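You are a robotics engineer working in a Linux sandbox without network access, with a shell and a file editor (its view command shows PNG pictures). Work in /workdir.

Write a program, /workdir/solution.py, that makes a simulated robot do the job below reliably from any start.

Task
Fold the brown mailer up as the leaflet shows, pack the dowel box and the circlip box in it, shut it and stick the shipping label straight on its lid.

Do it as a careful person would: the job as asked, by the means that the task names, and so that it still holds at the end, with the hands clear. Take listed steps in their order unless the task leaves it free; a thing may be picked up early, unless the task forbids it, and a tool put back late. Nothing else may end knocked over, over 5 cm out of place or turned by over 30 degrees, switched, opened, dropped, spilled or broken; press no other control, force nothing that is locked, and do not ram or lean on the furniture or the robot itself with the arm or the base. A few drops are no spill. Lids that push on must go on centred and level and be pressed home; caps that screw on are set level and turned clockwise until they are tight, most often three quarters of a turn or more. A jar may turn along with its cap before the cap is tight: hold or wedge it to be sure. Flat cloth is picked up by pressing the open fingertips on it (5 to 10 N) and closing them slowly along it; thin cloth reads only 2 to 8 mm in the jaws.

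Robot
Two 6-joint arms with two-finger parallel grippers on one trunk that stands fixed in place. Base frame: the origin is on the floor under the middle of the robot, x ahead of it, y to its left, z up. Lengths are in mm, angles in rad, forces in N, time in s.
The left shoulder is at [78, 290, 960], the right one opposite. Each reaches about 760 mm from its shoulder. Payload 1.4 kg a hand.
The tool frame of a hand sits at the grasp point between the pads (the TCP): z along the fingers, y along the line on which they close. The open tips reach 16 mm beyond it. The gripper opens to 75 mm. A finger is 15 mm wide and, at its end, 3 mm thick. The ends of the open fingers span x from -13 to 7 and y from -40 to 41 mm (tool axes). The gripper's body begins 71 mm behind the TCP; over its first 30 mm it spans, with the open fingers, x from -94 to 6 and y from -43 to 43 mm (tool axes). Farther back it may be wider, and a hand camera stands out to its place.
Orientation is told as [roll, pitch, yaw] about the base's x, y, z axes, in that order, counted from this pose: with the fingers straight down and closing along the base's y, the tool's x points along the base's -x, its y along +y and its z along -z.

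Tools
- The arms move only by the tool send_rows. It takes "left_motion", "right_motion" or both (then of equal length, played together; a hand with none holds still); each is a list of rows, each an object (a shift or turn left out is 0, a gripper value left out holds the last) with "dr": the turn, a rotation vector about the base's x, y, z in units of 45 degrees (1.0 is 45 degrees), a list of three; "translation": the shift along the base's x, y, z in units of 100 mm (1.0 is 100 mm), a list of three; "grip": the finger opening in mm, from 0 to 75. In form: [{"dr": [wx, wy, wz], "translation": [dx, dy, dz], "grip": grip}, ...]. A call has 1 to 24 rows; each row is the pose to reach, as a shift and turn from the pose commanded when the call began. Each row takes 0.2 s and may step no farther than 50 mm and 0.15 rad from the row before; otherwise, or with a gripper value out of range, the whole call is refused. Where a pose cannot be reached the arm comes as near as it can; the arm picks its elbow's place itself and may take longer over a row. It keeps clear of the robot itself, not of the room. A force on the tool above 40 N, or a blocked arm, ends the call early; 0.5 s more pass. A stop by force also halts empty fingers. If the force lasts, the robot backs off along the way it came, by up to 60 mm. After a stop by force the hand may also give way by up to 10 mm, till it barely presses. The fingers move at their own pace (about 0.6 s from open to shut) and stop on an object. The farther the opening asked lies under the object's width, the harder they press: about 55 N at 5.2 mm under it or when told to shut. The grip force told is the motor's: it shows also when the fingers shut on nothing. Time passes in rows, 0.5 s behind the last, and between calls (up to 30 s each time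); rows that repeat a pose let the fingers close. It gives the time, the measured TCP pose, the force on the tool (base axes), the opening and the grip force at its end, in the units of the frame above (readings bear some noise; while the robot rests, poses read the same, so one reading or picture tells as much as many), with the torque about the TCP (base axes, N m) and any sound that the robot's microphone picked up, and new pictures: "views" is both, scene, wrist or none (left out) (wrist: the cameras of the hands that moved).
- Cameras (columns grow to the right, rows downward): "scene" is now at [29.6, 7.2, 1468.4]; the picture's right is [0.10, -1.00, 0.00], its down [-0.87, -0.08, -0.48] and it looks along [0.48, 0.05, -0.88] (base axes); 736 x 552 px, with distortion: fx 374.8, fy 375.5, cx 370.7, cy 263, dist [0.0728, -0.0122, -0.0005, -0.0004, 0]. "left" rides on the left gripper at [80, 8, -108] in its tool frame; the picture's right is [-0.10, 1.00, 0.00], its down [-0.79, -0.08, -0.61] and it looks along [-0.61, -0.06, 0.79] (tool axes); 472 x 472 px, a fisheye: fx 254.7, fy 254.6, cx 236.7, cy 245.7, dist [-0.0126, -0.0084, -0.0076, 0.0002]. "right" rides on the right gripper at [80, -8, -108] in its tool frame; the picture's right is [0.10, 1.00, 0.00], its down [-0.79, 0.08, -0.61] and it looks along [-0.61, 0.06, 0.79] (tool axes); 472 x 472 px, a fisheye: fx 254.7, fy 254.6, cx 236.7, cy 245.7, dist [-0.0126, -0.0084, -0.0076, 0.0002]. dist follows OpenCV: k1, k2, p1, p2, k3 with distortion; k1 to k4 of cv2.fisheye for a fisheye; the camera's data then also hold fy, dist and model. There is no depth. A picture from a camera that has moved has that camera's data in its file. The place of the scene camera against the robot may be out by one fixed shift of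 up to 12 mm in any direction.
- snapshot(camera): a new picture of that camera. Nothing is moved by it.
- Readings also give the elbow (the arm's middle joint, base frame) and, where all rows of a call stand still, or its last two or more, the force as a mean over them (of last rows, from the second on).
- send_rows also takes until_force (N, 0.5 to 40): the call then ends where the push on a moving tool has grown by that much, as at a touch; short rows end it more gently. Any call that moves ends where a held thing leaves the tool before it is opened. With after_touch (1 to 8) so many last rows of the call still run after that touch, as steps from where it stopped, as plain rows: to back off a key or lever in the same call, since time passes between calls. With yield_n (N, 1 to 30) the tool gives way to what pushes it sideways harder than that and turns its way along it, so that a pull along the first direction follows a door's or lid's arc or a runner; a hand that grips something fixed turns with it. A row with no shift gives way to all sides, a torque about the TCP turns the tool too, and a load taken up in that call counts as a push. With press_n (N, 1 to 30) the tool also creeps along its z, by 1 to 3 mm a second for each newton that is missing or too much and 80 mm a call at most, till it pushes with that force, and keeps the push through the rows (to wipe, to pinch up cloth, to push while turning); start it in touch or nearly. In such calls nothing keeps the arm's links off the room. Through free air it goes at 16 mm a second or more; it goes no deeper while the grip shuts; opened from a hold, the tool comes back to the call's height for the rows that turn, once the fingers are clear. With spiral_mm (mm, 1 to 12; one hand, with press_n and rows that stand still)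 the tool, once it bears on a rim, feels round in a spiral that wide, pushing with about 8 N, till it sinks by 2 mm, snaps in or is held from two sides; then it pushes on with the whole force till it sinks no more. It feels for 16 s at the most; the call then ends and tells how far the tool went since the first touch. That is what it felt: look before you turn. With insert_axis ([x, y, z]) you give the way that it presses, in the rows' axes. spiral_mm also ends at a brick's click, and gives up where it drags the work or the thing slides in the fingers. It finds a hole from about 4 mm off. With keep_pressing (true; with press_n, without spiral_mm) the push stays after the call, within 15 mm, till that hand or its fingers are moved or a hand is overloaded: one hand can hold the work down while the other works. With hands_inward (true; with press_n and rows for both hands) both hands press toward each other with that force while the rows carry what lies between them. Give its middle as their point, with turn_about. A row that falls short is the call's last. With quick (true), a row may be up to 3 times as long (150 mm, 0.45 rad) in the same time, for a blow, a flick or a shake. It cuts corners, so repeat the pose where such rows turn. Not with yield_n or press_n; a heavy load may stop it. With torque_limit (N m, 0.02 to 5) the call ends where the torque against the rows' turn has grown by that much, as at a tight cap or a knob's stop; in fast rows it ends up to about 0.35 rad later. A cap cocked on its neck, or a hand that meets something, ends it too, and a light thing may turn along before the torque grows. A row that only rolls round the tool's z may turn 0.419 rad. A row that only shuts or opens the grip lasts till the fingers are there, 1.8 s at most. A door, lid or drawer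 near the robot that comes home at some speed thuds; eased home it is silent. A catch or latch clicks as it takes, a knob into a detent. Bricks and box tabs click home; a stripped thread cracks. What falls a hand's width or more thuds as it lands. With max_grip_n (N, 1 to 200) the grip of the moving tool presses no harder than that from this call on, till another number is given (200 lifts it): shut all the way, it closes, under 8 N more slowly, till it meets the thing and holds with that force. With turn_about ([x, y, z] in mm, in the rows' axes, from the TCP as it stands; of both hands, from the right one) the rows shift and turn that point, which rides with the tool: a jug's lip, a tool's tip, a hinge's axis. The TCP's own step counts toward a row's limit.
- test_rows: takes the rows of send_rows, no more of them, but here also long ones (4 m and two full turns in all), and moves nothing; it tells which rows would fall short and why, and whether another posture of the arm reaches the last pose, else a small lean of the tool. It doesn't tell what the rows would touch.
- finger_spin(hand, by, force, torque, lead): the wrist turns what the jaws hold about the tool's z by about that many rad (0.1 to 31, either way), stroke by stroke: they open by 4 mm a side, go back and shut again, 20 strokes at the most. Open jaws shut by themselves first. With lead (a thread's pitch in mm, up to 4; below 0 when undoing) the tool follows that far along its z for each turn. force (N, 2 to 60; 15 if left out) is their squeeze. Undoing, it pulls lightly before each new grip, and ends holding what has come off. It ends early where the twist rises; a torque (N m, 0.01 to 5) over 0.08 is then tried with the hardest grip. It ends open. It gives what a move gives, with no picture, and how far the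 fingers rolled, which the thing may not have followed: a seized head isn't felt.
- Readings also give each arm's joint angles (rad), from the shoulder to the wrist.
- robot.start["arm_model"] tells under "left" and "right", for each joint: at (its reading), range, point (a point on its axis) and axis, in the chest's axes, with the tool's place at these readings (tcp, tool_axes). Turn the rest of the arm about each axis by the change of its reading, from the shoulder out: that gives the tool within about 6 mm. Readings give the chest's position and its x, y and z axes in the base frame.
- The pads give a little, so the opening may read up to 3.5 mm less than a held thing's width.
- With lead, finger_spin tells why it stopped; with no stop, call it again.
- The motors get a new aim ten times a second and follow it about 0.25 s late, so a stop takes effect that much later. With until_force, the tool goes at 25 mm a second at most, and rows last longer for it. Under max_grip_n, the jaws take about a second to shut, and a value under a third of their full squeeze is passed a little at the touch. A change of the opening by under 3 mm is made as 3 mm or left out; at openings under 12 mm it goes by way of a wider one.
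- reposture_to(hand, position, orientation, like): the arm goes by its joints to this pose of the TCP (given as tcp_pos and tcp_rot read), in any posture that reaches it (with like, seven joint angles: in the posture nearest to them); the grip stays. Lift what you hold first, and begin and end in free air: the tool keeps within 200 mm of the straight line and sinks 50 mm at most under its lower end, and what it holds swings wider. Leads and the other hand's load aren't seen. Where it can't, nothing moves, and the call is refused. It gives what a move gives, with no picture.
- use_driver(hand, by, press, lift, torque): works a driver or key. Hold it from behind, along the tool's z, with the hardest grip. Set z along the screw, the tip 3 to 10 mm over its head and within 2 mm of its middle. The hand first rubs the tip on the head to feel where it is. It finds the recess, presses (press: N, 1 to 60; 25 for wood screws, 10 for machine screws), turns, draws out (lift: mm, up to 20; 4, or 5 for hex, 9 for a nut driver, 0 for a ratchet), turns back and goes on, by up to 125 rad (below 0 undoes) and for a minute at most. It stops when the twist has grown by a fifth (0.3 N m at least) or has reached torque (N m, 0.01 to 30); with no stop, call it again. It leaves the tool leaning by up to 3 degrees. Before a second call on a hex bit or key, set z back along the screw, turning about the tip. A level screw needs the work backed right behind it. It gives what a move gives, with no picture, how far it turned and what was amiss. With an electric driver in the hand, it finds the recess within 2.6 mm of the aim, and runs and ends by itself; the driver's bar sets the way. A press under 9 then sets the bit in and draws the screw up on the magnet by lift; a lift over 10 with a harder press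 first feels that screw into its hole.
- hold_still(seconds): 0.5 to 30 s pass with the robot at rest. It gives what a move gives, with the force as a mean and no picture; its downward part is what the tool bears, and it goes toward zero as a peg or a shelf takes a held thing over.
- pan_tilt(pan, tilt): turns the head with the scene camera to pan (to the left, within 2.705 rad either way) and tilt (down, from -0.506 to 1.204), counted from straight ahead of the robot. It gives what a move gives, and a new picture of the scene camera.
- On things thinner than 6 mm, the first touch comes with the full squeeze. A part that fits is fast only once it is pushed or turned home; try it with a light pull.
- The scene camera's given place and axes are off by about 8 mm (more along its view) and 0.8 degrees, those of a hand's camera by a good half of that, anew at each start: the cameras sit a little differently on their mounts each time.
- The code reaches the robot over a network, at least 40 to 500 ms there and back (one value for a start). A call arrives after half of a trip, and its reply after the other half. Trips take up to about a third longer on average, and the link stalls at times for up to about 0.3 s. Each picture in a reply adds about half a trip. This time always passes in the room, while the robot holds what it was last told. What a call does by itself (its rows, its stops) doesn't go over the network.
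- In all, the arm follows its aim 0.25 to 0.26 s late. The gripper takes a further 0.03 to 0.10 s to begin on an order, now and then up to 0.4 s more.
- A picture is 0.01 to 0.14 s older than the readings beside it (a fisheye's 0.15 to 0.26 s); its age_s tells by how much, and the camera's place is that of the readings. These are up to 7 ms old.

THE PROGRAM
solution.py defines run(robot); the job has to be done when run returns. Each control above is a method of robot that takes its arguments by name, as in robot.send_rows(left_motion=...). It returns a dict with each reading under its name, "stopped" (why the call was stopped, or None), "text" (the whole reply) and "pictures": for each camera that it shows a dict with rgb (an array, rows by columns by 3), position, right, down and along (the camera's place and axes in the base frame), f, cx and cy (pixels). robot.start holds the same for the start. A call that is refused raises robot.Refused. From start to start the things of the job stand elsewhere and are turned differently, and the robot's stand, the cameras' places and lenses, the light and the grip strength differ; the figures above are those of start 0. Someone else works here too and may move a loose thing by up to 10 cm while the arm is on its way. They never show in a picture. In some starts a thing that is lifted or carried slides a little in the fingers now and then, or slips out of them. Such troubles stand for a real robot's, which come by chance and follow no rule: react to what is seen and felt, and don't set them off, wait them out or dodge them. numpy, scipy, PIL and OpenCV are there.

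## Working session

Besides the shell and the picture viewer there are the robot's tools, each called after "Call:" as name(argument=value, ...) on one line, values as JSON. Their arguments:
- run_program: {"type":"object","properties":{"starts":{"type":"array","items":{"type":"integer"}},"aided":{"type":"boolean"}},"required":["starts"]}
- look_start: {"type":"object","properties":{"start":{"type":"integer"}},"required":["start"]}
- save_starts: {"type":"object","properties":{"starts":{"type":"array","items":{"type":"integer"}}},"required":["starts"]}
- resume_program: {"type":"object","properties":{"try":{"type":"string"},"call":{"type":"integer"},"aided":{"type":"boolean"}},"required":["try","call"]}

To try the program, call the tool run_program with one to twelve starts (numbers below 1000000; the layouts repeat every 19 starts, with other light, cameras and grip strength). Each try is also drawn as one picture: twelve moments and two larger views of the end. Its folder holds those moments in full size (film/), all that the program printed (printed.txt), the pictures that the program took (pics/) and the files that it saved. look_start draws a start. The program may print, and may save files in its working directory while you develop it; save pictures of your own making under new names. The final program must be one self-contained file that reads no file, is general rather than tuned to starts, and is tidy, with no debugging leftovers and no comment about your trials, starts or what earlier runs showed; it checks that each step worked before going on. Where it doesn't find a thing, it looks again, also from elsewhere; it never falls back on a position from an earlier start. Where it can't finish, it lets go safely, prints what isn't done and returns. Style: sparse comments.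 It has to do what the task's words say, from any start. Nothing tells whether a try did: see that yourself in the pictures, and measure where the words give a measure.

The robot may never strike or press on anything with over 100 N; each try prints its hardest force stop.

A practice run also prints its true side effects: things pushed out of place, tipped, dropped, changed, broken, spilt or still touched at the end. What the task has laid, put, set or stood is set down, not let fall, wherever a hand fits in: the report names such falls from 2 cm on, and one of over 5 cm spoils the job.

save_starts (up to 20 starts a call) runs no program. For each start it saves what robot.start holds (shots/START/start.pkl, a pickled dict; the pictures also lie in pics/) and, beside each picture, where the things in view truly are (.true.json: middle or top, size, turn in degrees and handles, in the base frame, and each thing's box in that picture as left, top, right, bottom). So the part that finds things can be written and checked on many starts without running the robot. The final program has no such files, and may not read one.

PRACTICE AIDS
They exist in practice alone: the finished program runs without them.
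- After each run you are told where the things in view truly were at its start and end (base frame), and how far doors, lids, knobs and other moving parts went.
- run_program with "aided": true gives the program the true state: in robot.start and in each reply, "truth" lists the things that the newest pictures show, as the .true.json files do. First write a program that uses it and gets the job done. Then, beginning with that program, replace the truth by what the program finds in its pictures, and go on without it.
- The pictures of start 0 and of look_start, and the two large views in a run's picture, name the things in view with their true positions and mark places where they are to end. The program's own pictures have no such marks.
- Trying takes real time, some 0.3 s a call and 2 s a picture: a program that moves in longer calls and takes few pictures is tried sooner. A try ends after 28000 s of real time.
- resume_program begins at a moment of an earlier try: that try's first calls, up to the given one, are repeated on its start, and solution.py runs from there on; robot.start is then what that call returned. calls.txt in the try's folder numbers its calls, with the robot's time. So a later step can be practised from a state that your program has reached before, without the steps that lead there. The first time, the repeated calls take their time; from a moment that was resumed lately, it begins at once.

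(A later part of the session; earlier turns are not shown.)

Call:
run_program(starts=[119,118,100,138,126,127,128,129,130,131,132,112], aided=true)

```text
start 119: the program ran to its end; ended at 372 s after 154 calls; force stops 0; side effects: mb mailer front is still touched; picture: runs/113_start119/film.png
truly, at the start (base frame, mm): brown mailer middle [460.0, 105.0, 741.0], turned -105.0 degrees; dowel box middle [629.0, -118.0, 748.0], turned -35.0 degrees; brown mailer inside top [463.0, 104.0, 743.0], turned -105.0 degrees; circlip box middle [600.0, -224.0, 749.0], turned -100.0 degrees; shipping label middle [566.0, 466.0, 815.0], turned -122.0 degrees; brown mailer left front ear middle [408.0, 232.0, 741.0], turned to -0.0 degrees (shut 90.0, open 0.0); brown mailer front wall middle [378.0, 128.0, 741.0], turned to 0.0 degrees (shut 90.0, open 0.0); brown mailer left outer wall middle [491.0, 220.0, 741.0], turned to -0.0 degrees (shut 90.0, open 0.0); brown mailer left wall top middle [500.0, 253.0, 741.0], turned to 0.0 degrees (shut 90.0, open 0.0); brown mailer left inner wall middle [509.0, 285.0, 741.0], turned to 0.0 degrees (shut 90.0, open 0.0); brown mailer left back ear middle [568.0, 188.0, 741.0], turned to 0.0 degrees (shut 90.0, open 0.0); brown mailer right front ear middle [351.0, 22.0, 741.0], turned to -0.0 degrees (shut 90.0, open 0.0); brown mailer back wall middle [541.0, 83.0, 741.0], turned to -0.0 degrees (shut 90.0, open 0.0); brown mailer right outer wall middle [428.0, -10.0, 741.0], turned to -0.0 degrees (shut 90.0, open 0.0); label feeder middle [603.0, 443.0, 777.0], turned -122.0 degrees; brown mailer left lid wing middle [648.0, 156.0, 741.0], turned to 0.0 degrees (shut 90.0, open 0.0)
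truly, at the end (base frame, mm): brown mailer middle [419.0, 2.0, 742.0], turned -87.0 degrees; dowel box middle [629.0, -118.0, 748.0], turned -35.0 degrees; brown mailer inside top [423.0, 2.0, 743.0], turned -87.0 degrees; circlip box middle [549.0, -237.0, 749.0], turned -90.0 degrees; brown mailer left front ear middle [344.0, 101.0, 770.0], turned to -41.9 degrees (shut 90.0, open 0.0); brown mailer front wall middle [364.0, -1.0, 772.0], turned to 88.4 degrees (shut 90.0, open 0.0); brown mailer left outer wall middle [413.0, 120.0, 742.0], turned to 0.7 degrees (shut 90.0, open 0.0); brown mailer left wall top middle [412.0, 154.0, 742.0], turned to 0.2 degrees (shut 90.0, open 0.0); brown mailer left back ear middle [482.0, 114.0, 767.0], turned to -1.6 degrees (shut 90.0, open 0.0); brown mailer back wall middle [488.0, 5.0, 768.0], turned to 61.2 degrees (shut 90.0, open 0.0); brown mailer left inner wall middle [410.0, 187.0, 743.0], turned to -0.0 degrees (shut 90.0, open 0.0); brown mailer right front ear middle [353.0, -104.0, 770.0], turned to -42.3 degrees (shut 90.0, open 0.0); brown mailer right inner wall middle [428.0, -184.0, 742.0], turned to -0.0 degrees (shut 90.0, open 0.0); brown mailer right wall top middle [427.0, -151.0, 742.0], turned to 0.2 degrees (shut 90.0, open 0.0); brown mailer right back ear middle [471.0, -82.0, 779.0], turned to 86.9 degrees (shut 90.0, open 0.0); brown mailer right lid wing middle [550.0, -92.0, 826.0], turned to -1.4 degrees (shut 90.0, open 0.0)
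truly, parts that move: brown mailer left front ear turns from 90 (shut) to 0 (open) degrees: -0 at the start, -75.9 to -0 on the way, -41.9 at the end; brown mailer front wall turns from 90 (shut) to 0 (open) degrees: 0 at the start, 0 to 160.4 on the way, 88.4 at the end; brown mailer left outer wall turns from 90 (shut) to 0 (open) degrees: -0 at the start, -0 to 0.9 on the way, 0.7 at the end; brown mailer left wall top turns from 90 (shut) to 0 (open) degrees: 0 at the start, 0 to 0.3 on the way, 0.2 at the end; brown mailer left inner wall turns from 90 (shut) to 0 (open) degrees: 0 at the start, 0 to 0 on the way, -0 at the end; brown mailer left back ear turns from 90 (shut) to 0 (open) degrees: 0 at the start, -13.6 to 0.2 on the way, -1.6 at the end; brown mailer right front ear turns from 90 (shut) to 0 (open) degrees: -0 at the start, -75.9 to -0 on the way, -42.3 at the end; brown mailer back wall turns from 90 (shut) to 0 (open) degrees: -0 at the start, -0 to 142.9 on the way, 61.2 at the end
FAILED 5 the ears a front ear could not be folded in call 151

start 118: the program ran to its end; ended at 762 s after 355 calls; force stops 0; side effects: none; picture: runs/113_start118/film.png
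truly, at the start (base frame, mm): brown mailer middle [354.0, -57.0, 741.0], turned -100.0 degrees; dowel box middle [518.0, -352.0, 748.0], turned -79.0 degrees; brown mailer inside top [358.0, -57.0, 743.0], turned -100.0 degrees; circlip box middle [320.0, -363.0, 749.0], turned -121.0 degrees; shipping label middle [444.0, 198.0, 815.0], turned -74.0 degrees; lead boot middle [249.0, 445.0, 749.0], turned -90.0 degrees; brown mailer right inner wall middle [321.0, -240.0, 741.0], turned to 0.0 degrees (shut 90.0, open 0.0); brown mailer right wall top middle [327.0, -207.0, 741.0], turned to 0.0 degrees (shut 90.0, open 0.0); lead boot middle [249.0, 500.0, 749.0], turned -90.0 degrees; ignition lead middle [400.0, 439.0, 745.0]; brown mailer right outer wall middle [333.0, -174.0, 741.0], turned to -0.0 degrees (shut 90.0, open 0.0); brown mailer right front ear middle [253.0, -149.0, 741.0], turned to -0.0 degrees (shut 90.0, open 0.0); ignition lead middle [400.0, 494.0, 745.0]; lead boot middle [249.0, 555.0, 749.0], turned -90.0 degrees; brown mailer right back ear middle [417.0, -178.0, 741.0], turned to 0.0 degrees (shut 90.0, open 0.0); ignition lead middle [400.0, 549.0, 745.0]
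truly, at the end (base frame, mm): brown mailer middle [371.0, -57.0, 741.0], turned -87.0 degrees; brown mailer inside top [375.0, -57.0, 743.0], turned -87.0 degrees; shipping label middle [373.0, -77.0, 802.0], turned -87.0 degrees; lead boot middle [249.0, 445.0, 749.0], turned -90.0 degrees; lead boot middle [249.0, 500.0, 749.0], turned -90.0 degrees; lead boot middle [249.0, 555.0, 749.0], turned -90.0 degrees; ignition lead middle [400.0, 439.0, 745.0]; ignition lead middle [400.0, 494.0, 745.0]; ignition lead middle [400.0, 549.0, 745.0]; brown mailer right wall top middle [375.0, -142.0, 803.0], turned to 80.8 degrees (shut 90.0, open 0.0); brown mailer right front ear middle [344.0, -144.0, 771.0], turned to 89.5 degrees (shut 90.0, open 0.0); brown mailer right outer wall middle [375.0, -146.0, 772.0], turned to 89.6 degrees (shut 90.0, open 0.0); brown mailer right inner wall middle [374.0, -139.0, 774.0], turned to 98.5 degrees (shut 90.0, open 0.0); lead boot middle [551.0, 445.0, 749.0], turned -90.0 degrees; lead boot middle [551.0, 500.0, 749.0], turned -90.0 degrees; label feeder middle [485.0, 210.0, 777.0], turned -74.0 degrees
truly, parts that move: brown mailer right inner wall turns from 90 (shut) to 0 (open) degrees: 0 at the start, -1.1 to 110.2 on the way, 98.5 at the end; brown mailer right wall top turns from 90 (shut) to 0 (open) degrees: 0 at the start, 0 to 97 on the way, 80.8 at the end; brown mailer right outer wall turns from 90 (shut) to 0 (open) degrees: -0 at the start, -0 to 90.4 on the way, 89.6 at the end; brown mailer right front ear turns from 90 (shut) to 0 (open) degrees: -0 at the start, -76.3 to 154.2 on the way, 89.5 at the end; brown mailer right back ear turns from 90 (shut) to 0 (open) degrees: 0 at the start, -28.8 to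 134.9 on the way, 89.5 at the end; brown mailer left front ear turns from 90 (shut) to 0 (open) degrees: -0 at the start, -76.3 to 156.4 on the way, 89.5 at the end; brown mailer front wall turns from 90 (shut) to 0 (open) degrees: 0 at the start, 0 to 160.5 on the way, 89.3 at the end; brown mailer left wall top turns from 90 (shut) to 0 (open) degrees: 0 at the start, -0.9 to 98.7 on the way, 84.7 at the end
end

start 100: the program ran to its end; ended at 880 s after 396 calls; force stops 0; side effects: none; picture: runs/113_start100/film.png
truly, at the start (base frame, mm): brown mailer middle [460.0, 105.0, 741.0], turned -105.0 degrees; dowel box middle [629.0, -118.0, 748.0], turned -35.0 degrees; brown mailer inside top [463.0, 104.0, 743.0], turned -105.0 degrees; circlip box middle [600.0, -224.0, 749.0], turned -100.0 degrees; shipping label middle [566.0, 466.0, 815.0], turned -122.0 degrees; brown mailer front wall middle [378.0, 128.0, 741.0], turned to 0.0 degrees (shut 90.0, open 0.0); brown mailer left front ear middle [408.0, 232.0, 741.0], turned to -0.0 degrees (shut 90.0, open 0.0); brown mailer left outer wall middle [491.0, 220.0, 741.0], turned to -0.0 degrees (shut 90.0, open 0.0); brown mailer right front ear middle [351.0, 22.0, 741.0], turned to -0.0 degrees (shut 90.0, open 0.0); brown mailer left wall top middle [500.0, 253.0, 741.0], turned to 0.0 degrees (shut 90.0, open 0.0); brown mailer left inner wall middle [509.0, 285.0, 741.0], turned to 0.0 degrees (shut 90.0, open 0.0); brown mailer right outer wall middle [428.0, -10.0, 741.0], turned to -0.0 degrees (shut 90.0, open 0.0); brown mailer back wall middle [541.0, 83.0, 741.0], turned to -0.0 degrees (shut 90.0, open 0.0); brown mailer left back ear middle [568.0, 188.0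, 741.0], turned to 0.0 degrees (shut 90.0, open 0.0); brown mailer right wall top middle [419.0, -42.0, 741.0], turned to 0.0 degrees (shut 90.0, open 0.0); brown mailer right back ear middle [511.0, -22.0, 741.0], turned to 0.0 degrees (shut 90.0, open 0.0)
truly, at the end (base frame, mm): brown mailer middle [418.0, -18.0, 741.0], turned -85.0 degrees; dowel box middle [424.0, -42.0, 751.0], turned 5.0 degrees; brown mailer inside top [422.0, -17.0, 743.0], turned -85.0 degrees; shipping label middle [424.0, -36.0, 802.0], turned -84.0 degrees; lead boot middle [399.0, 595.0, 749.0], turned -90.0 degrees; lead boot middle [399.0, 650.0, 749.0], turned -90.0 degrees; lead boot middle [399.0, 705.0, 749.0], turned -90.0 degrees; brown mailer right wall top middle [425.0, -102.0, 803.0], turned to 88.4 degrees (shut 90.0, open 0.0); ignition lead middle [550.0, 589.0, 745.0]; brown mailer right front ear middle [395.0, -105.0, 771.0], turned to 89.5 degrees (shut 90.0, open 0.0); label feeder middle [603.0, 443.0, 777.0], turned -122.0 degrees
truly, parts that move: brown mailer front wall turns from 90 (shut) to 0 (open) degrees: 0 at the start, -0.7 to 160.5 on the way, 89.4 at the end; brown mailer left front ear turns from 90 (shut) to 0 (open) degrees: -0 at the start, -76.2 to 154 on the way, 89.5 at the end; brown mailer left outer wall turns from 90 (shut) to 0 (open) degrees: -0 at the start, -0 to 90.4 on the way, 89.5 at the end; brown mailer right front ear turns from 90 (shut) to 0 (open) degrees: -0 at the start, -76.2 to 156.5 on the way, 89.5 at the end; brown mailer left wall top turns from 90 (shut) to 0 (open) degrees: 0 at the start, 0 to 99.1 on the way, 87.9 at the end; brown mailer left inner wall turns from 90 (shut) to 0 (open) degrees: 0 at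 the start, -0.3 to 109.6 on the way, 91.5 at the end; brown mailer right outer wall turns from 90 (shut) to 0 (open) degrees: -0 at the start, -0 to 90.4 on the way, 89.5 at the end; brown mailer back wall turns from 90 (shut) to 0 (open) degrees: -0 at the start, -0 to 148.8 on the way, 91 at the end
end

start 138: the program ran to its end; ended at 951 s after 405 calls; force stops 0; side effects: none; picture: runs/113_start138/film.png
truly, at the start (base frame, mm): brown mailer middle [460.0, 105.0, 741.0], turned -105.0 degrees; dowel box middle [629.0, -118.0, 748.0], turned -35.0 degrees; brown mailer inside top [463.0, 104.0, 743.0], turned -105.0 degrees; circlip box middle [600.0, -224.0, 749.0], turned -100.0 degrees; shipping label middle [566.0, 466.0, 815.0], turned -122.0 degrees; brown mailer front wall middle [378.0, 128.0, 741.0], turned to 0.0 degrees (shut 90.0, open 0.0); brown mailer left front ear middle [408.0, 232.0, 741.0], turned to -0.0 degrees (shut 90.0, open 0.0); brown mailer right front ear middle [351.0, 22.0, 741.0], turned to -0.0 degrees (shut 90.0, open 0.0); brown mailer left outer wall middle [491.0, 220.0, 741.0], turned to -0.0 degrees (shut 90.0, open 0.0); brown mailer left wall top middle [500.0, 253.0, 741.0], turned to 0.0 degrees (shut 90.0, open 0.0); brown mailer right outer wall middle [428.0, -10.0, 741.0], turned to -0.0 degrees (shut 90.0, open 0.0); brown mailer left inner wall middle [509.0, 285.0, 741.0], turned to 0.0 degrees (shut 90.0, open 0.0); brown mailer right wall top middle [419.0, -42.0, 741.0], turned to 0.0 degrees (shut 90.0, open 0.0); brown mailer back wall middle [541.0, 83.0, 741.0], turned to -0.0 degrees (shut 90.0, open 0.0); brown mailer right inner wall middle [410.0, -74.0, 741.0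], turned to 0.0 degrees (shut 90.0, open 0.0); brown mailer left back ear middle [568.0, 188.0, 741.0], turned to 0.0 degrees (shut 90.0, open 0.0)
truly, at the end (base frame, mm): brown mailer middle [419.0, -24.0, 741.0], turned -88.0 degrees; dowel box middle [423.0, -51.0, 751.0], turned 3.0 degrees; brown mailer inside top [423.0, -24.0, 743.0], turned -88.0 degrees; shipping label middle [424.0, -41.0, 802.0], turned -87.0 degrees; lead boot middle [399.0, 595.0, 749.0], turned -90.0 degrees; lead boot middle [399.0, 650.0, 749.0], turned -90.0 degrees; lead boot middle [399.0, 705.0, 749.0], turned -90.0 degrees; brown mailer right wall top middle [422.0, -110.0, 803.0], turned to 80.8 degrees (shut 90.0, open 0.0); brown mailer right front ear middle [391.0, -111.0, 771.0], turned to 89.5 degrees (shut 90.0, open 0.0); ignition lead middle [550.0, 589.0, 745.0]; label feeder middle [603.0, 443.0, 777.0], turned -122.0 degrees; brown mailer right outer wall middle [422.0, -113.0, 772.0], turned to 89.6 degrees (shut 90.0, open 0.0); brown mailer right inner wall middle [422.0, -106.0, 774.0], turned to 98.4 degrees (shut 90.0, open 0.0)
truly, parts that move: brown mailer front wall turns from 90 (shut) to 0 (open) degrees: 0 at the start, -0.6 to 160.5 on the way, 89.3 at the end; brown mailer left front ear turns from 90 (shut) to 0 (open) degrees: -0 at the start, -76.2 to 153.3 on the way, 89.5 at the end; brown mailer right front ear turns from 90 (shut) to 0 (open) degrees: -0 at the start, -76.2 to 153.9 on the way, 89.5 at the end; brown mailer left outer wall turns from 90 (shut) to 0 (open) degrees: -0 at the start, -0 to 90.4 on the way, 89.5 at the end; brown mailer left wall top turns from 90 (shut) to 0 (open) degrees: 0 at the start, 0 to 99.1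 on the way, 87.8 at the end; brown mailer right outer wall turns from 90 (shut) to 0 (open) degrees: -0 at the start, -0 to 90.4 on the way, 89.6 at the end; brown mailer left inner wall turns from 90 (shut) to 0 (open) degrees: 0 at the start, -1.3 to 107 on the way, 91.5 at the end; brown mailer right wall top turns from 90 (shut) to 0 (open) degrees: 0 at the start, 0 to 99.2 on the way, 80.8 at the end
end

start 126: the program ran to its end; ended at 741 s after 346 calls; force stops 0; side effects: none; picture: runs/113_start126/film.png
truly, at the start (base frame, mm): brown mailer middle [341.0, -92.0, 741.0], turned -82.0 degrees; dowel box middle [571.0, -263.0, 748.0], turned 113.0 degrees; brown mailer inside top [345.0, -91.0, 743.0], turned -82.0 degrees; circlip box middle [466.0, -300.0, 749.0], turned 80.0 degrees; shipping label middle [381.0, 283.0, 815.0], turned -91.0 degrees; brown mailer left inner wall middle [316.0, 93.0, 741.0], turned to 0.0 degrees (shut 90.0, open 0.0); brown mailer left wall top middle [321.0, 60.0, 741.0], turned to 0.0 degrees (shut 90.0, open 0.0); brown mailer right wall top middle [361.0, -243.0, 741.0], turned to 0.0 degrees (shut 90.0, open 0.0); brown mailer right front ear middle [273.0, -211.0, 741.0], turned to -0.0 degrees (shut 90.0, open 0.0); brown mailer right outer wall middle [357.0, -210.0, 741.0], turned to -0.0 degrees (shut 90.0, open 0.0); brown mailer left outer wall middle [325.0, 26.0, 741.0], turned to -0.0 degrees (shut 90.0, open 0.0); brown mailer right inner wall middle [366.0, -276.0, 741.0], turned to 0.0 degrees (shut 90.0, open 0.0); brown mailer left back ear middle [409.0, 27.0, 741.0], turned to 0.0 degrees (shut 90.0, open 0.0); brown mailer left front ear middle [244.0, 5.0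, 741.0], turned to -0.0 degrees (shut 90.0, open 0.0); brown mailer right back ear middle [438.0, -188.0, 741.0], turned to 0.0 degrees (shut 90.0, open 0.0); brown mailer front wall middle [258.0, -103.0, 741.0], turned to 0.0 degrees (shut 90.0, open 0.0)
truly, at the end (base frame, mm): brown mailer middle [376.0, -74.0, 741.0], turned -89.0 degrees; dowel box middle [380.0, -102.0, 751.0], turned 1.0 degrees; brown mailer inside top [380.0, -74.0, 743.0], turned -89.0 degrees; shipping label middle [376.0, -86.0, 802.0], turned -88.0 degrees; lead boot middle [299.0, 495.0, 749.0], turned -90.0 degrees; lead boot middle [299.0, 550.0, 749.0], turned -90.0 degrees; lead boot middle [299.0, 605.0, 749.0], turned -90.0 degrees; label feeder middle [424.0, 283.0, 777.0], turned -91.0 degrees; ignition lead middle [450.0, 489.0, 745.0]; ignition lead middle [450.0, 544.0, 745.0]; brown mailer right wall top middle [378.0, -159.0, 802.0], turned to 92.5 degrees (shut 90.0, open 0.0); ignition lead middle [450.0, 599.0, 745.0]; brown mailer right front ear middle [347.0, -160.0, 771.0], turned to 89.5 degrees (shut 90.0, open 0.0); brown mailer right outer wall middle [378.0, -162.0, 772.0], turned to 89.6 degrees (shut 90.0, open 0.0); brown mailer right inner wall middle [377.0, -155.0, 772.0], turned to 86.8 degrees (shut 90.0, open 0.0); brown mailer right lid wing middle [378.0, -146.0, 778.0], turned to 103.1 degrees (shut 90.0, open 0.0)
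truly, parts that move: brown mailer left inner wall turns from 90 (shut) to 0 (open) degrees: 0 at the start, -0.1 to 108 on the way, 93.4 at the end; brown mailer left wall top turns from 90 (shut) to 0 (open) degrees: 0 at the start, 0 to 98.9 on the way, 85.9 at the end; brown mailer right wall top turns from 90 (shut) to 0 (open) degrees: 0 at the start, 0 to 94.5 on the way, 92.5 at the end; brown mailer right front ear turns from 90 (shut) to 0 (open) degrees: -0 at the start, -74.2 to 158.8 on the way, 89.5 at the end; brown mailer right outer wall turns from 90 (shut) to 0 (open) degrees: -0 at the start, -0 to 90.4 on the way, 89.6 at the end; brown mailer left outer wall turns from 90 (shut) to 0 (open) degrees: -0 at the start, -0 to 90.5 on the way, 89.6 at the end; brown mailer right inner wall turns from 90 (shut) to 0 (open) degrees: 0 at the start, 0 to 99.4 on the way, 86.8 at the end; brown mailer left back ear turns from 90 (shut) to 0 (open) degrees: 0 at the start, -27.9 to 153.1 on the way, 89.5 at the end
end

start 127: the program ran to its end; ended at 870 s after 376 calls; force stops 0; side effects: none; picture: runs/113_start127/film.png
truly, at the start (base frame, mm): brown mailer middle [409.0, 54.0, 741.0], turned 119.0 degrees; dowel box middle [445.0, -316.0, 748.0], turned 100.0 degrees; brown mailer inside top [406.0, 52.0, 743.0], turned 119.0 degrees; circlip box middle [320.0, -271.0, 749.0], turned -19.0 degrees; shipping label middle [598.0, 270.0, 815.0], turned -63.0 degrees; brown mailer right back ear middle [284.0, 109.0, 741.0], turned to 0.0 degrees (shut 90.0, open 0.0); brown mailer right outer wall middle [352.0, 158.0, 741.0], turned to -0.0 degrees (shut 90.0, open 0.0); brown mailer right wall top middle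 [335.0, 188.0, 741.0], turned to 0.0 degrees (shut 90.0, open 0.0); brown mailer right inner wall middle [319.0, 217.0, 741.0], turned to 0.0 degrees (shut 90.0, open 0.0); brown mailer back wall middle [335.0, 13.0, 741.0], turned to -0.0 degrees (shut 90.0, open 0.0); brown mailer right lid wing middle [214.0, 59.0, 741.0], turned to 0.0 degrees (shut 90.0, open 0.0); brown mailer left lid wing middle [311.0, -114.0, 741.0], turned to 0.0 degrees (shut 90.0, open 0.0); brown mailer right front ear middle [429.0, 189.0, 741.0], turned to -0.0 degrees (shut 90.0, open 0.0); brown mailer lid middle [263.0, -27.0, 741.0], turned to -0.0 degrees (shut 90.0, open 0.0); brown mailer front wall middle [483.0, 95.0, 741.0], turned to 0.0 degrees (shut 90.0, open 0.0); brown mailer left back ear middle [389.0, -81.0, 741.0], turned to 0.0 degrees (shut 90.0, open 0.0)
truly, at the end (base frame, mm): brown mailer middle [376.0, 6.0, 741.0], turned -86.0 degrees; brown mailer inside top [380.0, 7.0, 743.0], turned -86.0 degrees; circlip box middle [372.0, 40.0, 752.0], turned 5.0 degrees; shipping label middle [383.0, -12.0, 802.0], turned -87.0 degrees; lead boot middle [299.0, 495.0, 749.0], turned -90.0 degrees; lead boot middle [299.0, 550.0, 749.0], turned -90.0 degrees; lead boot middle [299.0, 605.0, 749.0], turned -90.0 degrees; ignition lead middle [450.0, 489.0, 745.0]; ignition lead middle [450.0, 544.0, 745.0]; ignition lead middle [450.0, 599.0, 745.0]; brown mailer left wall top middle [371.0, 91.0, 803.0], turned to 86.2 degrees (shut 90.0, open 0.0); brown mailer left front ear middle [340.0, 89.0, 771.0], turned to 89.5 degrees (shut 90.0, open 0.0); brown mailer left outer wall middle [371.0, 95.0, 772.0], turned to 89.6 degrees (shut 90.0, open 0.0); brown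 mailer left inner wall middle [371.0, 88.0, 773.0], turned to 93.1 degrees (shut 90.0, open 0.0); brown mailer right wall top middle [382.0, -79.0, 802.0], turned to 92.6 degrees (shut 90.0, open 0.0); brown mailer right front ear middle [351.0, -81.0, 771.0], turned to 89.5 degrees (shut 90.0, open 0.0)
truly, parts that move: brown mailer right back ear turns from 90 (shut) to 0 (open) degrees: 0 at the start, -27.7 to 132.1 on the way, 89.5 at the end; brown mailer right outer wall turns from 90 (shut) to 0 (open) degrees: -0 at the start, -0 to 90.4 on the way, 89.6 at the end; brown mailer right wall top turns from 90 (shut) to 0 (open) degrees: 0 at the start, 0 to 99.3 on the way, 92.6 at the end; brown mailer right inner wall turns from 90 (shut) to 0 (open) degrees: 0 at the start, -2.8 to 111.7 on the way, 86.7 at the end; brown mailer back wall turns from 90 (shut) to 0 (open) degrees: -0 at the start, -0 to 148.1 on the way, 91.1 at the end; brown mailer right lid wing turns from 90 (shut) to 0 (open) degrees: 0 at the start, -1.5 to 172 on the way, 103.2 at the end; brown mailer left lid wing turns from 90 (shut) to 0 (open) degrees: 0 at the start, -1.5 to 172 on the way, 103.2 at the end; brown mailer right front ear turns from 90 (shut) to 0 (open) degrees: -0 at the start, -74 to 156.6 on the way, 89.5 at the end
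end

start 128: the program ran to its end; ended at 792 s after 352 calls; force stops 0; side effects: none; picture: runs/113_start128/film.png
truly, at the start (base frame, mm): brown mailer middle [361.0, 82.0, 741.0], turned -99.0 degrees; dowel box middle [506.0, -224.0, 748.0], turned 76.0 degrees; brown mailer inside top [365.0, 82.0, 743.0], turned -99.0 degrees; circlip box middle [394.0, -245.0, 749.0], turned 63.0 degrees; shipping label middle [527.0, 322.0, 815.0], turned -109.0 degrees; brown mailer left front ear middle [297.0, 203.0, 741.0], turned to -0.0 degrees (shut 90.0, open 0.0); brown mailer front wall middle [278.0, 96.0, 741.0], turned to 0.0 degrees (shut 90.0, open 0.0); brown mailer left outer wall middle [380.0, 200.0, 741.0], turned to -0.0 degrees (shut 90.0, open 0.0); brown mailer left wall top middle [386.0, 233.0, 741.0], turned to 0.0 degrees (shut 90.0, open 0.0); brown mailer left inner wall middle [391.0, 266.0, 741.0], turned to 0.0 degrees (shut 90.0, open 0.0); brown mailer left back ear middle [461.0, 176.0, 741.0], turned to 0.0 degrees (shut 90.0, open 0.0); brown mailer right front ear middle [262.0, -11.0, 741.0], turned to -0.0 degrees (shut 90.0, open 0.0); brown mailer back wall middle [445.0, 69.0, 741.0], turned to -0.0 degrees (shut 90.0, open 0.0); brown mailer right outer wall middle [342.0, -35.0, 741.0], turned to -0.0 degrees (shut 90.0, open 0.0); brown mailer right wall top middle [336.0, -68.0, 741.0], turned to 0.0 degrees (shut 90.0, open 0.0); brown mailer right back ear middle [426.0, -38.0, 741.0], turned to 0.0 degrees (shut 90.0, open 0.0)
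truly, at the end (base frame, mm): brown mailer middle [371.0, -31.0, 741.0], turned -91.0 degrees; brown mailer inside top [375.0, -31.0, 743.0], turned -91.0 degrees; circlip box middle [371.0, 1.0, 752.0], turned -2.0 degrees; shipping label middle [375.0, -51.0, 802.0], turned -91.0 degrees; lead boot middle [299.0, 545.0, 749.0], turned -90.0 degrees; lead boot middle [299.0, 600.0, 749.0], turned -90.0 degrees; lead boot middle [299.0, 655.0, 749.0], turned -90.0 degrees; ignition lead middle [450.0, 539.0, 745.0]; ignition lead middle [450.0, 594.0, 745.0]; ignition lead middle [450.0, 649.0, 745.0]; brown mailer right wall top middle [370.0, -116.0, 803.0], turned to 87.4 degrees (shut 90.0, open 0.0); brown mailer right front ear middle [339.0, -115.0, 771.0], turned to 89.5 degrees (shut 90.0, open 0.0); brown mailer right outer wall middle [370.0, -119.0, 772.0], turned to 89.5 degrees (shut 90.0, open 0.0); brown mailer right inner wall middle [370.0, -112.0, 773.0], turned to 91.9 degrees (shut 90.0, open 0.0); brown mailer right lid wing middle [371.0, -103.0, 778.0], turned to 103.0 degrees (shut 90.0, open 0.0); label feeder middle [568.0, 309.0, 777.0], turned -109.0 degrees
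truly, parts that move: brown mailer left front ear turns from 90 (shut) to 0 (open) degrees: -0 at the start, -75.5 to 157.3 on the way, 89.5 at the end; brown mailer front wall turns from 90 (shut) to 0 (open) degrees: 0 at the start, 0 to 160.2 on the way, 89.3 at the end; brown mailer left outer wall turns from 90 (shut) to 0 (open) degrees: -0 at the start, -0 to 90.5 on the way, 89.5 at the end; brown mailer left wall top turns from 90 (shut) to 0 (open) degrees: 0 at the start, 0 to 98.6 on the way, 87.4 at the end; brown mailer left inner wall turns from 90 (shut) to 0 (open) degrees: 0 at the start, -2.2 to 105.8 on the way, 91.9 at the end; brown mailer left back ear turns from 90 (shut) to 0 (open) degrees: 0 at the start, -28.5 to 153.5 on the way, 89.5 at the end; brown mailer right front ear turns from 90 (shut) to 0 (open) degrees: -0 at the start, -75.5 to 157.6 on the way, 89.5 at the end; brown mailer back wall turns from 90 (shut) to 0 (open) degrees: -0 at the start, -0 to 148.7 on the way, 91.1 at the end
end

start 129: the program ran to its end; ended at 731 s after 339 calls; force stops 0; side effects: none; picture: runs/113_start129/film.png
truly, at the start (base frame, mm): brown mailer middle [468.0, -63.0, 741.0], turned -106.0 degrees; dowel box middle [565.0, -263.0, 748.0], turned -56.0 degrees; brown mailer inside top [472.0, -65.0, 743.0], turned -106.0 degrees; circlip box middle [450.0, -364.0, 749.0], turned -145.0 degrees; shipping label middle [529.0, 252.0, 815.0], turned -91.0 degrees; brown mailer right inner wall middle [418.0, -243.0, 741.0], turned to 0.0 degrees (shut 90.0, open 0.0); brown mailer right wall top middle [427.0, -211.0, 741.0], turned to 0.0 degrees (shut 90.0, open 0.0); brown mailer right outer wall middle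 [436.0, -178.0, 741.0], turned to -0.0 degrees (shut 90.0, open 0.0); brown mailer right front ear middle [359.0, -145.0, 741.0], turned to -0.0 degrees (shut 90.0, open 0.0); brown mailer right back ear middle [519.0, -191.0, 741.0], turned to 0.0 degrees (shut 90.0, open 0.0); brown mailer left front ear middle [418.0, 64.0, 741.0], turned to -0.0 degrees (shut 90.0, open 0.0); brown mailer front wall middle [387.0, -40.0, 741.0], turned to 0.0 degrees (shut 90.0, open 0.0); brown mailer right lid wing middle [603.0, -205.0, 741.0], turned to 0.0 degrees (shut 90.0, open 0.0); brown mailer back wall middle [550.0, -87.0, 741.0], turned to -0.0 degrees (shut 90.0, open 0.0); brown mailer left outer wall middle [501.0, 51.0, 741.0], turned to -0.0 degrees (shut 90.0, open 0.0); brown mailer left wall top middle [510.0, 84.0, 741.0], turned to 0.0 degrees (shut 90.0, open 0.0)
truly, at the end (base frame, mm): brown mailer middle [365.0, -12.0, 741.0], turned -82.0 degrees; brown mailer inside top [369.0, -11.0, 743.0], turned -82.0 degrees; shipping label middle [367.0, -27.0, 802.0], turned -82.0 degrees; lead boot middle [349.0, 495.0, 749.0], turned -90.0 degrees; lead boot middle [349.0, 550.0, 749.0], turned -90.0 degrees; lead boot middle [349.0, 605.0, 749.0], turned -90.0 degrees; ignition lead middle [500.0, 489.0, 745.0]; ignition lead middle [500.0, 544.0, 745.0]; ignition lead middle [500.0, 599.0, 745.0]; brown mailer right wall top middle [376.0, -96.0, 802.0], turned to 92.7 degrees (shut 90.0, open 0.0); brown mailer right front ear middle [346.0, -100.0, 771.0], turned to 89.5 degrees (shut 90.0, open 0.0); brown mailer right outer wall middle [377.0, -100.0, 772.0], turned to 89.6 degrees (shut 90.0, open 0.0); brown mailer right inner wall middle [376.0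, -92.0, 772.0], turned to 86.6 degrees (shut 90.0, open 0.0); brown mailer left wall top middle [354.0, 73.0, 803.0], turned to 85.2 degrees (shut 90.0, open 0.0); brown mailer right back ear middle [406.0, -92.0, 770.0], turned to 89.5 degrees (shut 90.0, open 0.0)
truly, parts that move: brown mailer right inner wall turns from 90 (shut) to 0 (open) degrees: 0 at the start, -2.4 to 108.7 on the way, 86.6 at the end; brown mailer right wall top turns from 90 (shut) to 0 (open) degrees: 0 at the start, 0 to 99.4 on the way, 92.7 at the end; brown mailer right outer wall turns from 90 (shut) to 0 (open) degrees: -0 at the start, -0 to 90.4 on the way, 89.6 at the end; brown mailer right front ear turns from 90 (shut) to 0 (open) degrees: -0 at the start, -76.4 to 154.5 on the way, 89.5 at the end; brown mailer right back ear turns from 90 (shut) to 0 (open) degrees: 0 at the start, -28.3 to 130.1 on the way, 89.5 at the end; brown mailer left front ear turns from 90 (shut) to 0 (open) degrees: -0 at the start, -76.4 to 154.5 on the way, 89.5 at the end; brown mailer front wall turns from 90 (shut) to 0 (open) degrees: 0 at the start, 0 to 160.5 on the way, 89.4 at the end; brown mailer right lid wing turns from 90 (shut) to 0 (open) degrees: 0 at the start, -1.4 to 172 on the way, 103.2 at the end
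end

start 130: the program ran to its end; ended at 884 s after 369 calls; force stops 0; side effects: none; picture: runs/113_start130/film.png
truly, at the start (base frame, mm): brown mailer middle [404.0, 63.0, 741.0], turned -87.0 degrees; dowel box middle [544.0, -181.0, 748.0], turned 94.0 degrees; brown mailer inside top [408.0, 63.0, 743.0], turned -87.0 degrees; circlip box middle [639.0, -194.0, 749.0], turned -110.0 degrees; shipping label middle [513.0, 364.0, 815.0], turned -109.0 degrees; brown mailer left wall top middle [396.0, 215.0, 741.0], turned to 0.0 degrees (shut 90.0, open 0.0); brown mailer left inner wall middle [395.0, 249.0, 741.0], turned to 0.0 degrees (shut 90.0, open 0.0); brown mailer left outer wall middle [398.0, 182.0, 741.0], turned to -0.0 degrees (shut 90.0, open 0.0); brown mailer left front ear middle [315.0, 167.0, 741.0], turned to -0.0 degrees (shut 90.0, open 0.0); brown mailer left back ear middle [481.0, 175.0, 741.0], turned to 0.0 degrees (shut 90.0, open 0.0); brown mailer front wall middle [319.0, 59.0, 741.0], turned to 0.0 degrees (shut 90.0, open 0.0); label feeder middle [553.0, 351.0, 777.0], turned -109.0 degrees; brown mailer back wall middle [488.0, 67.0, 741.0], turned to -0.0 degrees (shut 90.0, open 0.0); brown mailer left lid wing middle [566.0, 170.0, 741.0], turned to 0.0 degrees (shut 90.0, open 0.0); brown mailer lid middle [571.0, 71.0, 741.0], turned to -0.0 degrees (shut 90.0, open 0.0); brown mailer right front ear middle [326.0, -50.0, 741.0], turned to -0.0 degrees (shut 90.0, open 0.0)
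truly, at the end (base frame, mm): brown mailer middle [379.0, -19.0, 741.0], turned -91.0 degrees; brown mailer inside top [383.0, -19.0, 743.0], turned -91.0 degrees; shipping label middle [383.0, -38.0, 802.0], turned -91.0 degrees; lead boot middle [349.0, 545.0, 749.0], turned -90.0 degrees; lead boot middle [349.0, 600.0, 749.0], turned -90.0 degrees; ignition lead middle [500.0, 539.0, 745.0]; ignition lead middle [500.0, 594.0, 745.0]; label feeder middle [553.0, 351.0, 777.0], turned -109.0 degrees; brown mailer right wall top middle [378.0, -104.0, 803.0], turned to 89.5 degrees (shut 90.0, open 0.0); brown mailer right front ear middle [347.0, -104.0, 771.0], turned to 89.5 degrees (shut 90.0, open 0.0); brown mailer right outer wall middle [378.0, -108.0, 772.0], turned to 89.5 degrees (shut 90.0, open 0.0); ignition lead middle [500.0, 649.0, 745.0]; brown mailer right inner wall middle [378.0, -101.0, 773.0], turned to 89.8 degrees (shut 90.0, open 0.0); brown mailer right lid wing middle [379.0, -91.0, 778.0], turned to 103.1 degrees (shut 90.0, open 0.0)
truly, parts that move: brown mailer left wall top turns from 90 (shut) to 0 (open) degrees: 0 at the start, 0 to 99.1 on the way, 91.2 at the end; brown mailer left inner wall turns from 90 (shut) to 0 (open) degrees: 0 at the start, -0.8 to 109.2 on the way, 88.2 at the end; brown mailer left outer wall turns from 90 (shut) to 0 (open) degrees: -0 at the start, -0 to 90.4 on the way, 89.5 at the end; brown mailer left front ear turns from 90 (shut) to 0 (open) degrees: -0 at the start, -75.6 to 152.5 on the way, 89.5 at the end; brown mailer left back ear turns from 90 (shut) to 0 (open) degrees: 0 at the start, -27.8 to 138.2 on the way, 89.5 at the end; brown mailer front wall turns from 90 (shut) to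 0 (open) degrees: 0 at the start, 0 to 160.3 on the way, 89.4 at the end; brown mailer back wall turns from 90 (shut) to 0 (open) degrees: -0 at the start, -0 to 148.1 on the way, 91.1 at the end; brown mailer left lid wing turns from 90 (shut) to 0 (open) degrees: 0 at the start, -1.4 to 172 on the way, 103.1 at the end
end

start 131: the program ran to its end; ended at 936 s after 389 calls; force stops 0; side effects: none; picture: runs/113_start131/film.png
truly, at the start (base frame, mm): brown mailer middle [300.0, -19.0, 741.0], turned -116.0 degrees; dowel box middle [412.0, -333.0, 748.0], turned 10.0 degrees; brown mailer inside top [304.0, -21.0, 743.0], turned -116.0 degrees; circlip box middle [279.0, -326.0, 749.0], turned -120.0 degrees; shipping label middle [496.0, 179.0, 815.0], turned -66.0 degrees; brown mailer left outer wall middle [352.0, 88.0, 741.0], turned to -0.0 degrees (shut 90.0, open 0.0); brown mailer left wall top middle [367.0, 118.0, 741.0], turned to 0.0 degrees (shut 90.0, open 0.0); brown mailer left front ear middle [273.0, 115.0, 741.0], turned to -0.0 degrees (shut 90.0, open 0.0); brown mailer left inner wall middle [381.0, 148.0, 741.0], turned to 0.0 degrees (shut 90.0, open 0.0); brown mailer left back ear middle [422.0, 42.0, 741.0], turned to 0.0 degrees (shut 90.0, open 0.0); brown mailer right back ear middle [328.0, -154.0, 741.0], turned to 0.0 degrees (shut 90.0, open 0.0); brown mailer right inner wall middle [219.0, -187.0, 741.0], turned to 0.0 degrees (shut 90.0, open 0.0); brown mailer front wall middle [224.0, 17.0, 741.0], turned to 0.0 degrees (shut 90.0, open 0.0); brown mailer right wall top middle [234.0, -157.0, 741.0], turned to 0.0 degrees (shut 90.0, open 0.0); brown mailer right lid wing middle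 [408.0, -182.0, 741.0], turned to 0.0 degrees (shut 90.0, open 0.0); brown mailer right outer wall middle [248.0, -127.0, 741.0], turned to -0.0 degrees (shut 90.0, open 0.0)
truly, at the end (base frame, mm): brown mailer middle [357.0, -72.0, 741.0], turned -100.0 degrees; brown mailer inside top [361.0, -73.0, 743.0], turned -100.0 degrees; circlip box middle [363.0, -42.0, 752.0], turned 171.0 degrees; shipping label middle [358.0, -94.0, 802.0], turned -101.0 degrees; lead boot middle [249.0, 445.0, 749.0], turned -90.0 degrees; lead boot middle [249.0, 500.0, 749.0], turned -90.0 degrees; lead boot middle [249.0, 555.0, 749.0], turned -90.0 degrees; ignition lead middle [400.0, 439.0, 745.0]; ignition lead middle [400.0, 494.0, 745.0]; ignition lead middle [400.0, 549.0, 745.0]; brown mailer right wall top middle [343.0, -156.0, 803.0], turned to 88.6 degrees (shut 90.0, open 0.0); brown mailer right outer wall middle [343.0, -159.0, 772.0], turned to 89.5 degrees (shut 90.0, open 0.0); brown mailer right front ear middle [313.0, -151.0, 771.0], turned to 89.5 degrees (shut 90.0, open 0.0); brown mailer right inner wall middle [344.0, -152.0, 773.0], turned to 90.7 degrees (shut 90.0, open 0.0); brown mailer right back ear middle [372.0, -161.0, 770.0], turned to 89.5 degrees (shut 90.0, open 0.0); lead boot middle [551.0, 445.0, 749.0], turned -90.0 degrees
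truly, parts that move: brown mailer left outer wall turns from 90 (shut) to 0 (open) degrees: -0 at the start, -0 to 90.4 on the way, 89.6 at the end; brown mailer left wall top turns from 90 (shut) to 0 (open) degrees: 0 at the start, 0 to 92.6 on the way, 91.9 at the end; brown mailer left front ear turns from 90 (shut) to 0 (open) degrees: -0 at the start, -72.6 to 156.8 on the way, 89.5 at the end; brown mailer left inner wall turns from 90 (shut) to 0 (open) degrees: 0 at the start, -4.1 to 112.5 on the way, 87.5 at the end; brown mailer left back ear turns from 90 (shut) to 0 (open) degrees: 0 at the start, -29.9 to 110.5 on the way, 89.5 at the end; brown mailer right back ear turns from 90 (shut) to 0 (open) degrees: 0 at the start, -29.9 to 154.1 on the way, 89.5 at the end; brown mailer right inner wall turns from 90 (shut) to 0 (open) degrees: 0 at the start, 0 to 100.1 on the way, 90.7 at the end; brown mailer front wall turns from 90 (shut) to 0 (open) degrees: 0 at the start, 0 to 159.3 on the way, 89.3 at the end
end

start 132: the program ran to its end; ended at 765 s after 329 calls; force stops 0; side effects: none; picture: runs/113_start132/film.png
truly, at the start (base frame, mm): brown mailer middle [416.0, 19.0, 741.0], turned -56.0 degrees; dowel box middle [567.0, -270.0, 748.0], turned 43.0 degrees; brown mailer inside top [419.0, 21.0, 743.0], turned -56.0 degrees; circlip box middle [428.0, -331.0, 749.0], turned -108.0 degrees; shipping label middle [535.0, 308.0, 815.0], turned -95.0 degrees; lead boot middle [349.0, 495.0, 749.0], turned -90.0 degrees; lead boot middle [349.0, 550.0, 749.0], turned -90.0 degrees; brown mailer right front ear middle [408.0, -118.0, 741.0], turned to -0.0 degrees (shut 90.0, open 0.0); brown mailer front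 wall middle [346.0, -28.0, 741.0], turned to 0.0 degrees (shut 90.0, open 0.0); lead boot middle [349.0, 605.0, 749.0], turned -90.0 degrees; brown mailer right outer wall middle [483.0, -79.0, 741.0], turned to -0.0 degrees (shut 90.0, open 0.0); brown mailer right wall top middle [502.0, -107.0, 741.0], turned to 0.0 degrees (shut 90.0, open 0.0); brown mailer left front ear middle [286.0, 62.0, 741.0], turned to -0.0 degrees (shut 90.0, open 0.0); ignition lead middle [500.0, 489.0, 745.0]; brown mailer right inner wall middle [521.0, -134.0, 741.0], turned to 0.0 degrees (shut 90.0, open 0.0); ignition lead middle [500.0, 544.0, 745.0]
truly, at the end (base frame, mm): brown mailer middle [396.0, 3.0, 741.0], turned -88.0 degrees; brown mailer inside top [400.0, 4.0, 743.0], turned -88.0 degrees; shipping label middle [401.0, -18.0, 802.0], turned -89.0 degrees; lead boot middle [349.0, 495.0, 749.0], turned -90.0 degrees; lead boot middle [349.0, 550.0, 749.0], turned -90.0 degrees; lead boot middle [349.0, 605.0, 749.0], turned -90.0 degrees; ignition lead middle [500.0, 489.0, 745.0]; ignition lead middle [500.0, 544.0, 745.0]; ignition lead middle [500.0, 599.0, 745.0]; label feeder middle [578.0, 305.0, 777.0], turned -95.0 degrees; brown mailer left wall top middle [393.0, 89.0, 803.0], turned to 82.9 degrees (shut 90.0, open 0.0); brown mailer left front ear middle [362.0, 87.0, 771.0], turned to 89.5 degrees (shut 90.0, open 0.0); brown mailer right wall top middle [399.0, -82.0, 802.0], turned to 92.3 degrees (shut 90.0, open 0.0); brown mailer right front ear middle [368.0, -83.0, 771.0], turned to 89.5 degrees (shut 90.0, open 0.0); brown mailer left outer wall middle [393.0, 92.0, 772.0], turned to 89.6 degrees (shut 90.0, open 0.0); brown mailer left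 inner wall middle [393.0, 85.0, 773.0], turned to 96.3 degrees (shut 90.0, open 0.0)
truly, parts that move: brown mailer right front ear turns from 90 (shut) to 0 (open) degrees: -0 at the start, -73.7 to 155 on the way, 89.5 at the end; brown mailer front wall turns from 90 (shut) to 0 (open) degrees: 0 at the start, 0 to 159.7 on the way, 89.4 at the end; brown mailer right outer wall turns from 90 (shut) to 0 (open) degrees: -0 at the start, -0 to 90.4 on the way, 89.6 at the end; brown mailer right wall top turns from 90 (shut) to 0 (open) degrees: 0 at the start, 0 to 98.9 on the way, 92.3 at the end; brown mailer left front ear turns from 90 (shut) to 0 (open) degrees: -0 at the start, -73.7 to 155.4 on the way, 89.5 at the end; brown mailer right inner wall turns from 90 (shut) to 0 (open) degrees: 0 at the start, 0 to 109 on the way, 87 at the end; brown mailer left inner wall turns from 90 (shut) to 0 (open) degrees: 0 at the start, -2.6 to 110 on the way, 96.3 at the end; brown mailer left wall top turns from 90 (shut) to 0 (open) degrees: 0 at the start, 0 to 99 on the way, 82.9 at the end
end

start 112: the program ran to its end; ended at 859 s after 361 calls; force stops 0; side effects: none; picture: runs/113_start112/film.png
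truly, at the start (base frame, mm): brown mailer middle [300.0, -19.0, 741.0], turned -116.0 degrees; dowel box middle [412.0, -333.0, 748.0], turned 10.0 degrees; brown mailer inside top [304.0, -21.0, 743.0], turned -116.0 degrees; circlip box middle [279.0, -326.0, 749.0], turned -120.0 degrees; shipping label middle [496.0, 179.0, 815.0], turned -66.0 degrees; brown mailer front wall middle [224.0, 17.0, 741.0], turned to 0.0 degrees (shut 90.0, open 0.0); brown mailer left front ear middle [273.0, 115.0, 741.0], turned to -0.0 degrees (shut 90.0, open 0.0); brown mailer left outer wall middle [352.0, 88.0, 741.0], turned to -0.0 degrees (shut 90.0, open 0.0); brown mailer left wall top middle [367.0, 118.0, 741.0], turned to 0.0 degrees (shut 90.0, open 0.0); brown mailer back wall middle [376.0, -56.0, 741.0], turned to -0.0 degrees (shut 90.0, open 0.0); brown mailer left inner wall middle [381.0, 148.0, 741.0], turned to 0.0 degrees (shut 90.0, open 0.0); brown mailer left back ear middle [422.0, 42.0, 741.0], turned to 0.0 degrees (shut 90.0, open 0.0); brown mailer right front ear middle [178.0, -81.0, 741.0], turned to -0.0 degrees (shut 90.0, open 0.0); brown mailer right outer wall middle [248.0, -127.0, 741.0], turned to -0.0 degrees (shut 90.0, open 0.0); brown mailer right back ear middle [328.0, -154.0, 741.0], turned to 0.0 degrees (shut 90.0, open 0.0); brown mailer right wall top middle [234.0, -157.0, 741.0], turned to 0.0 degrees (shut 90.0, open 0.0)
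truly, at the end (base frame, mm): brown mailer middle [358.0, -80.0, 741.0], turned -99.0 degrees; brown mailer inside top [361.0, -80.0, 743.0], turned -99.0 degrees; circlip box middle [363.0, -48.0, 752.0], turned 171.0 degrees; shipping label middle [356.0, -101.0, 802.0], turned -100.0 degrees; lead boot middle [249.0, 445.0, 749.0], turned -90.0 degrees; lead boot middle [249.0, 500.0, 749.0], turned -90.0 degrees; lead boot middle [249.0, 555.0, 749.0], turned -90.0 degrees; ignition lead middle [400.0, 439.0, 745.0]; ignition lead middle [400.0, 494.0, 745.0]; ignition lead middle [400.0, 549.0, 745.0]; brown mailer right wall top middle [345.0, -164.0, 803.0], turned to 84.6 degrees (shut 90.0, open 0.0); brown mailer right front ear middle [314.0, -159.0, 771.0], turned to 89.5 degrees (shut 90.0, open 0.0); brown mailer right outer wall middle [344.0, -167.0, 772.0], turned to 89.6 degrees (shut 90.0, open 0.0); brown mailer right inner wall middle [345.0, -160.0, 773.0], turned to 94.7 degrees (shut 90.0, open 0.0); brown mailer right back ear middle [374.0, -168.0, 770.0], turned to 89.5 degrees (shut 90.0, open 0.0); lead boot middle [551.0, 445.0, 749.0], turned -90.0 degrees
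truly, parts that move: brown mailer front wall turns from 90 (shut) to 0 (open) degrees: 0 at the start, 0 to 158.8 on the way, 89.3 at the end; brown mailer left front ear turns from 90 (shut) to 0 (open) degrees: -0 at the start, -70.8 to 156 on the way, 89.5 at the end; brown mailer left outer wall turns from 90 (shut) to 0 (open) degrees: -0 at the start, -0 to 90.4 on the way, 89.6 at the end; brown mailer left wall top turns from 90 (shut) to 0 (open) degrees: 0 at the start, 0 to 93.1 on the way, 80.2 at the end; brown mailer back wall turns from 90 (shut) to 0 (open) degrees: -0 at the start, -0 to 148.7 on the way, 91.1 at the end; brown mailer left inner wall turns from 90 (shut) to 0 (open) degrees: 0 at the start, -2 to 108.9 on the way, 99.1 at the end; brown mailer left back ear turns from 90 (shut) to 0 (open) degrees: 0 at the start, -28.8 to 122.9 on the way, 89.5 at the end; brown mailer right front ear turns from 90 (shut) to 0 (open) degrees: -0 at the start, -70.8 to 157.3 on the way, 89.5 at the end
end
```

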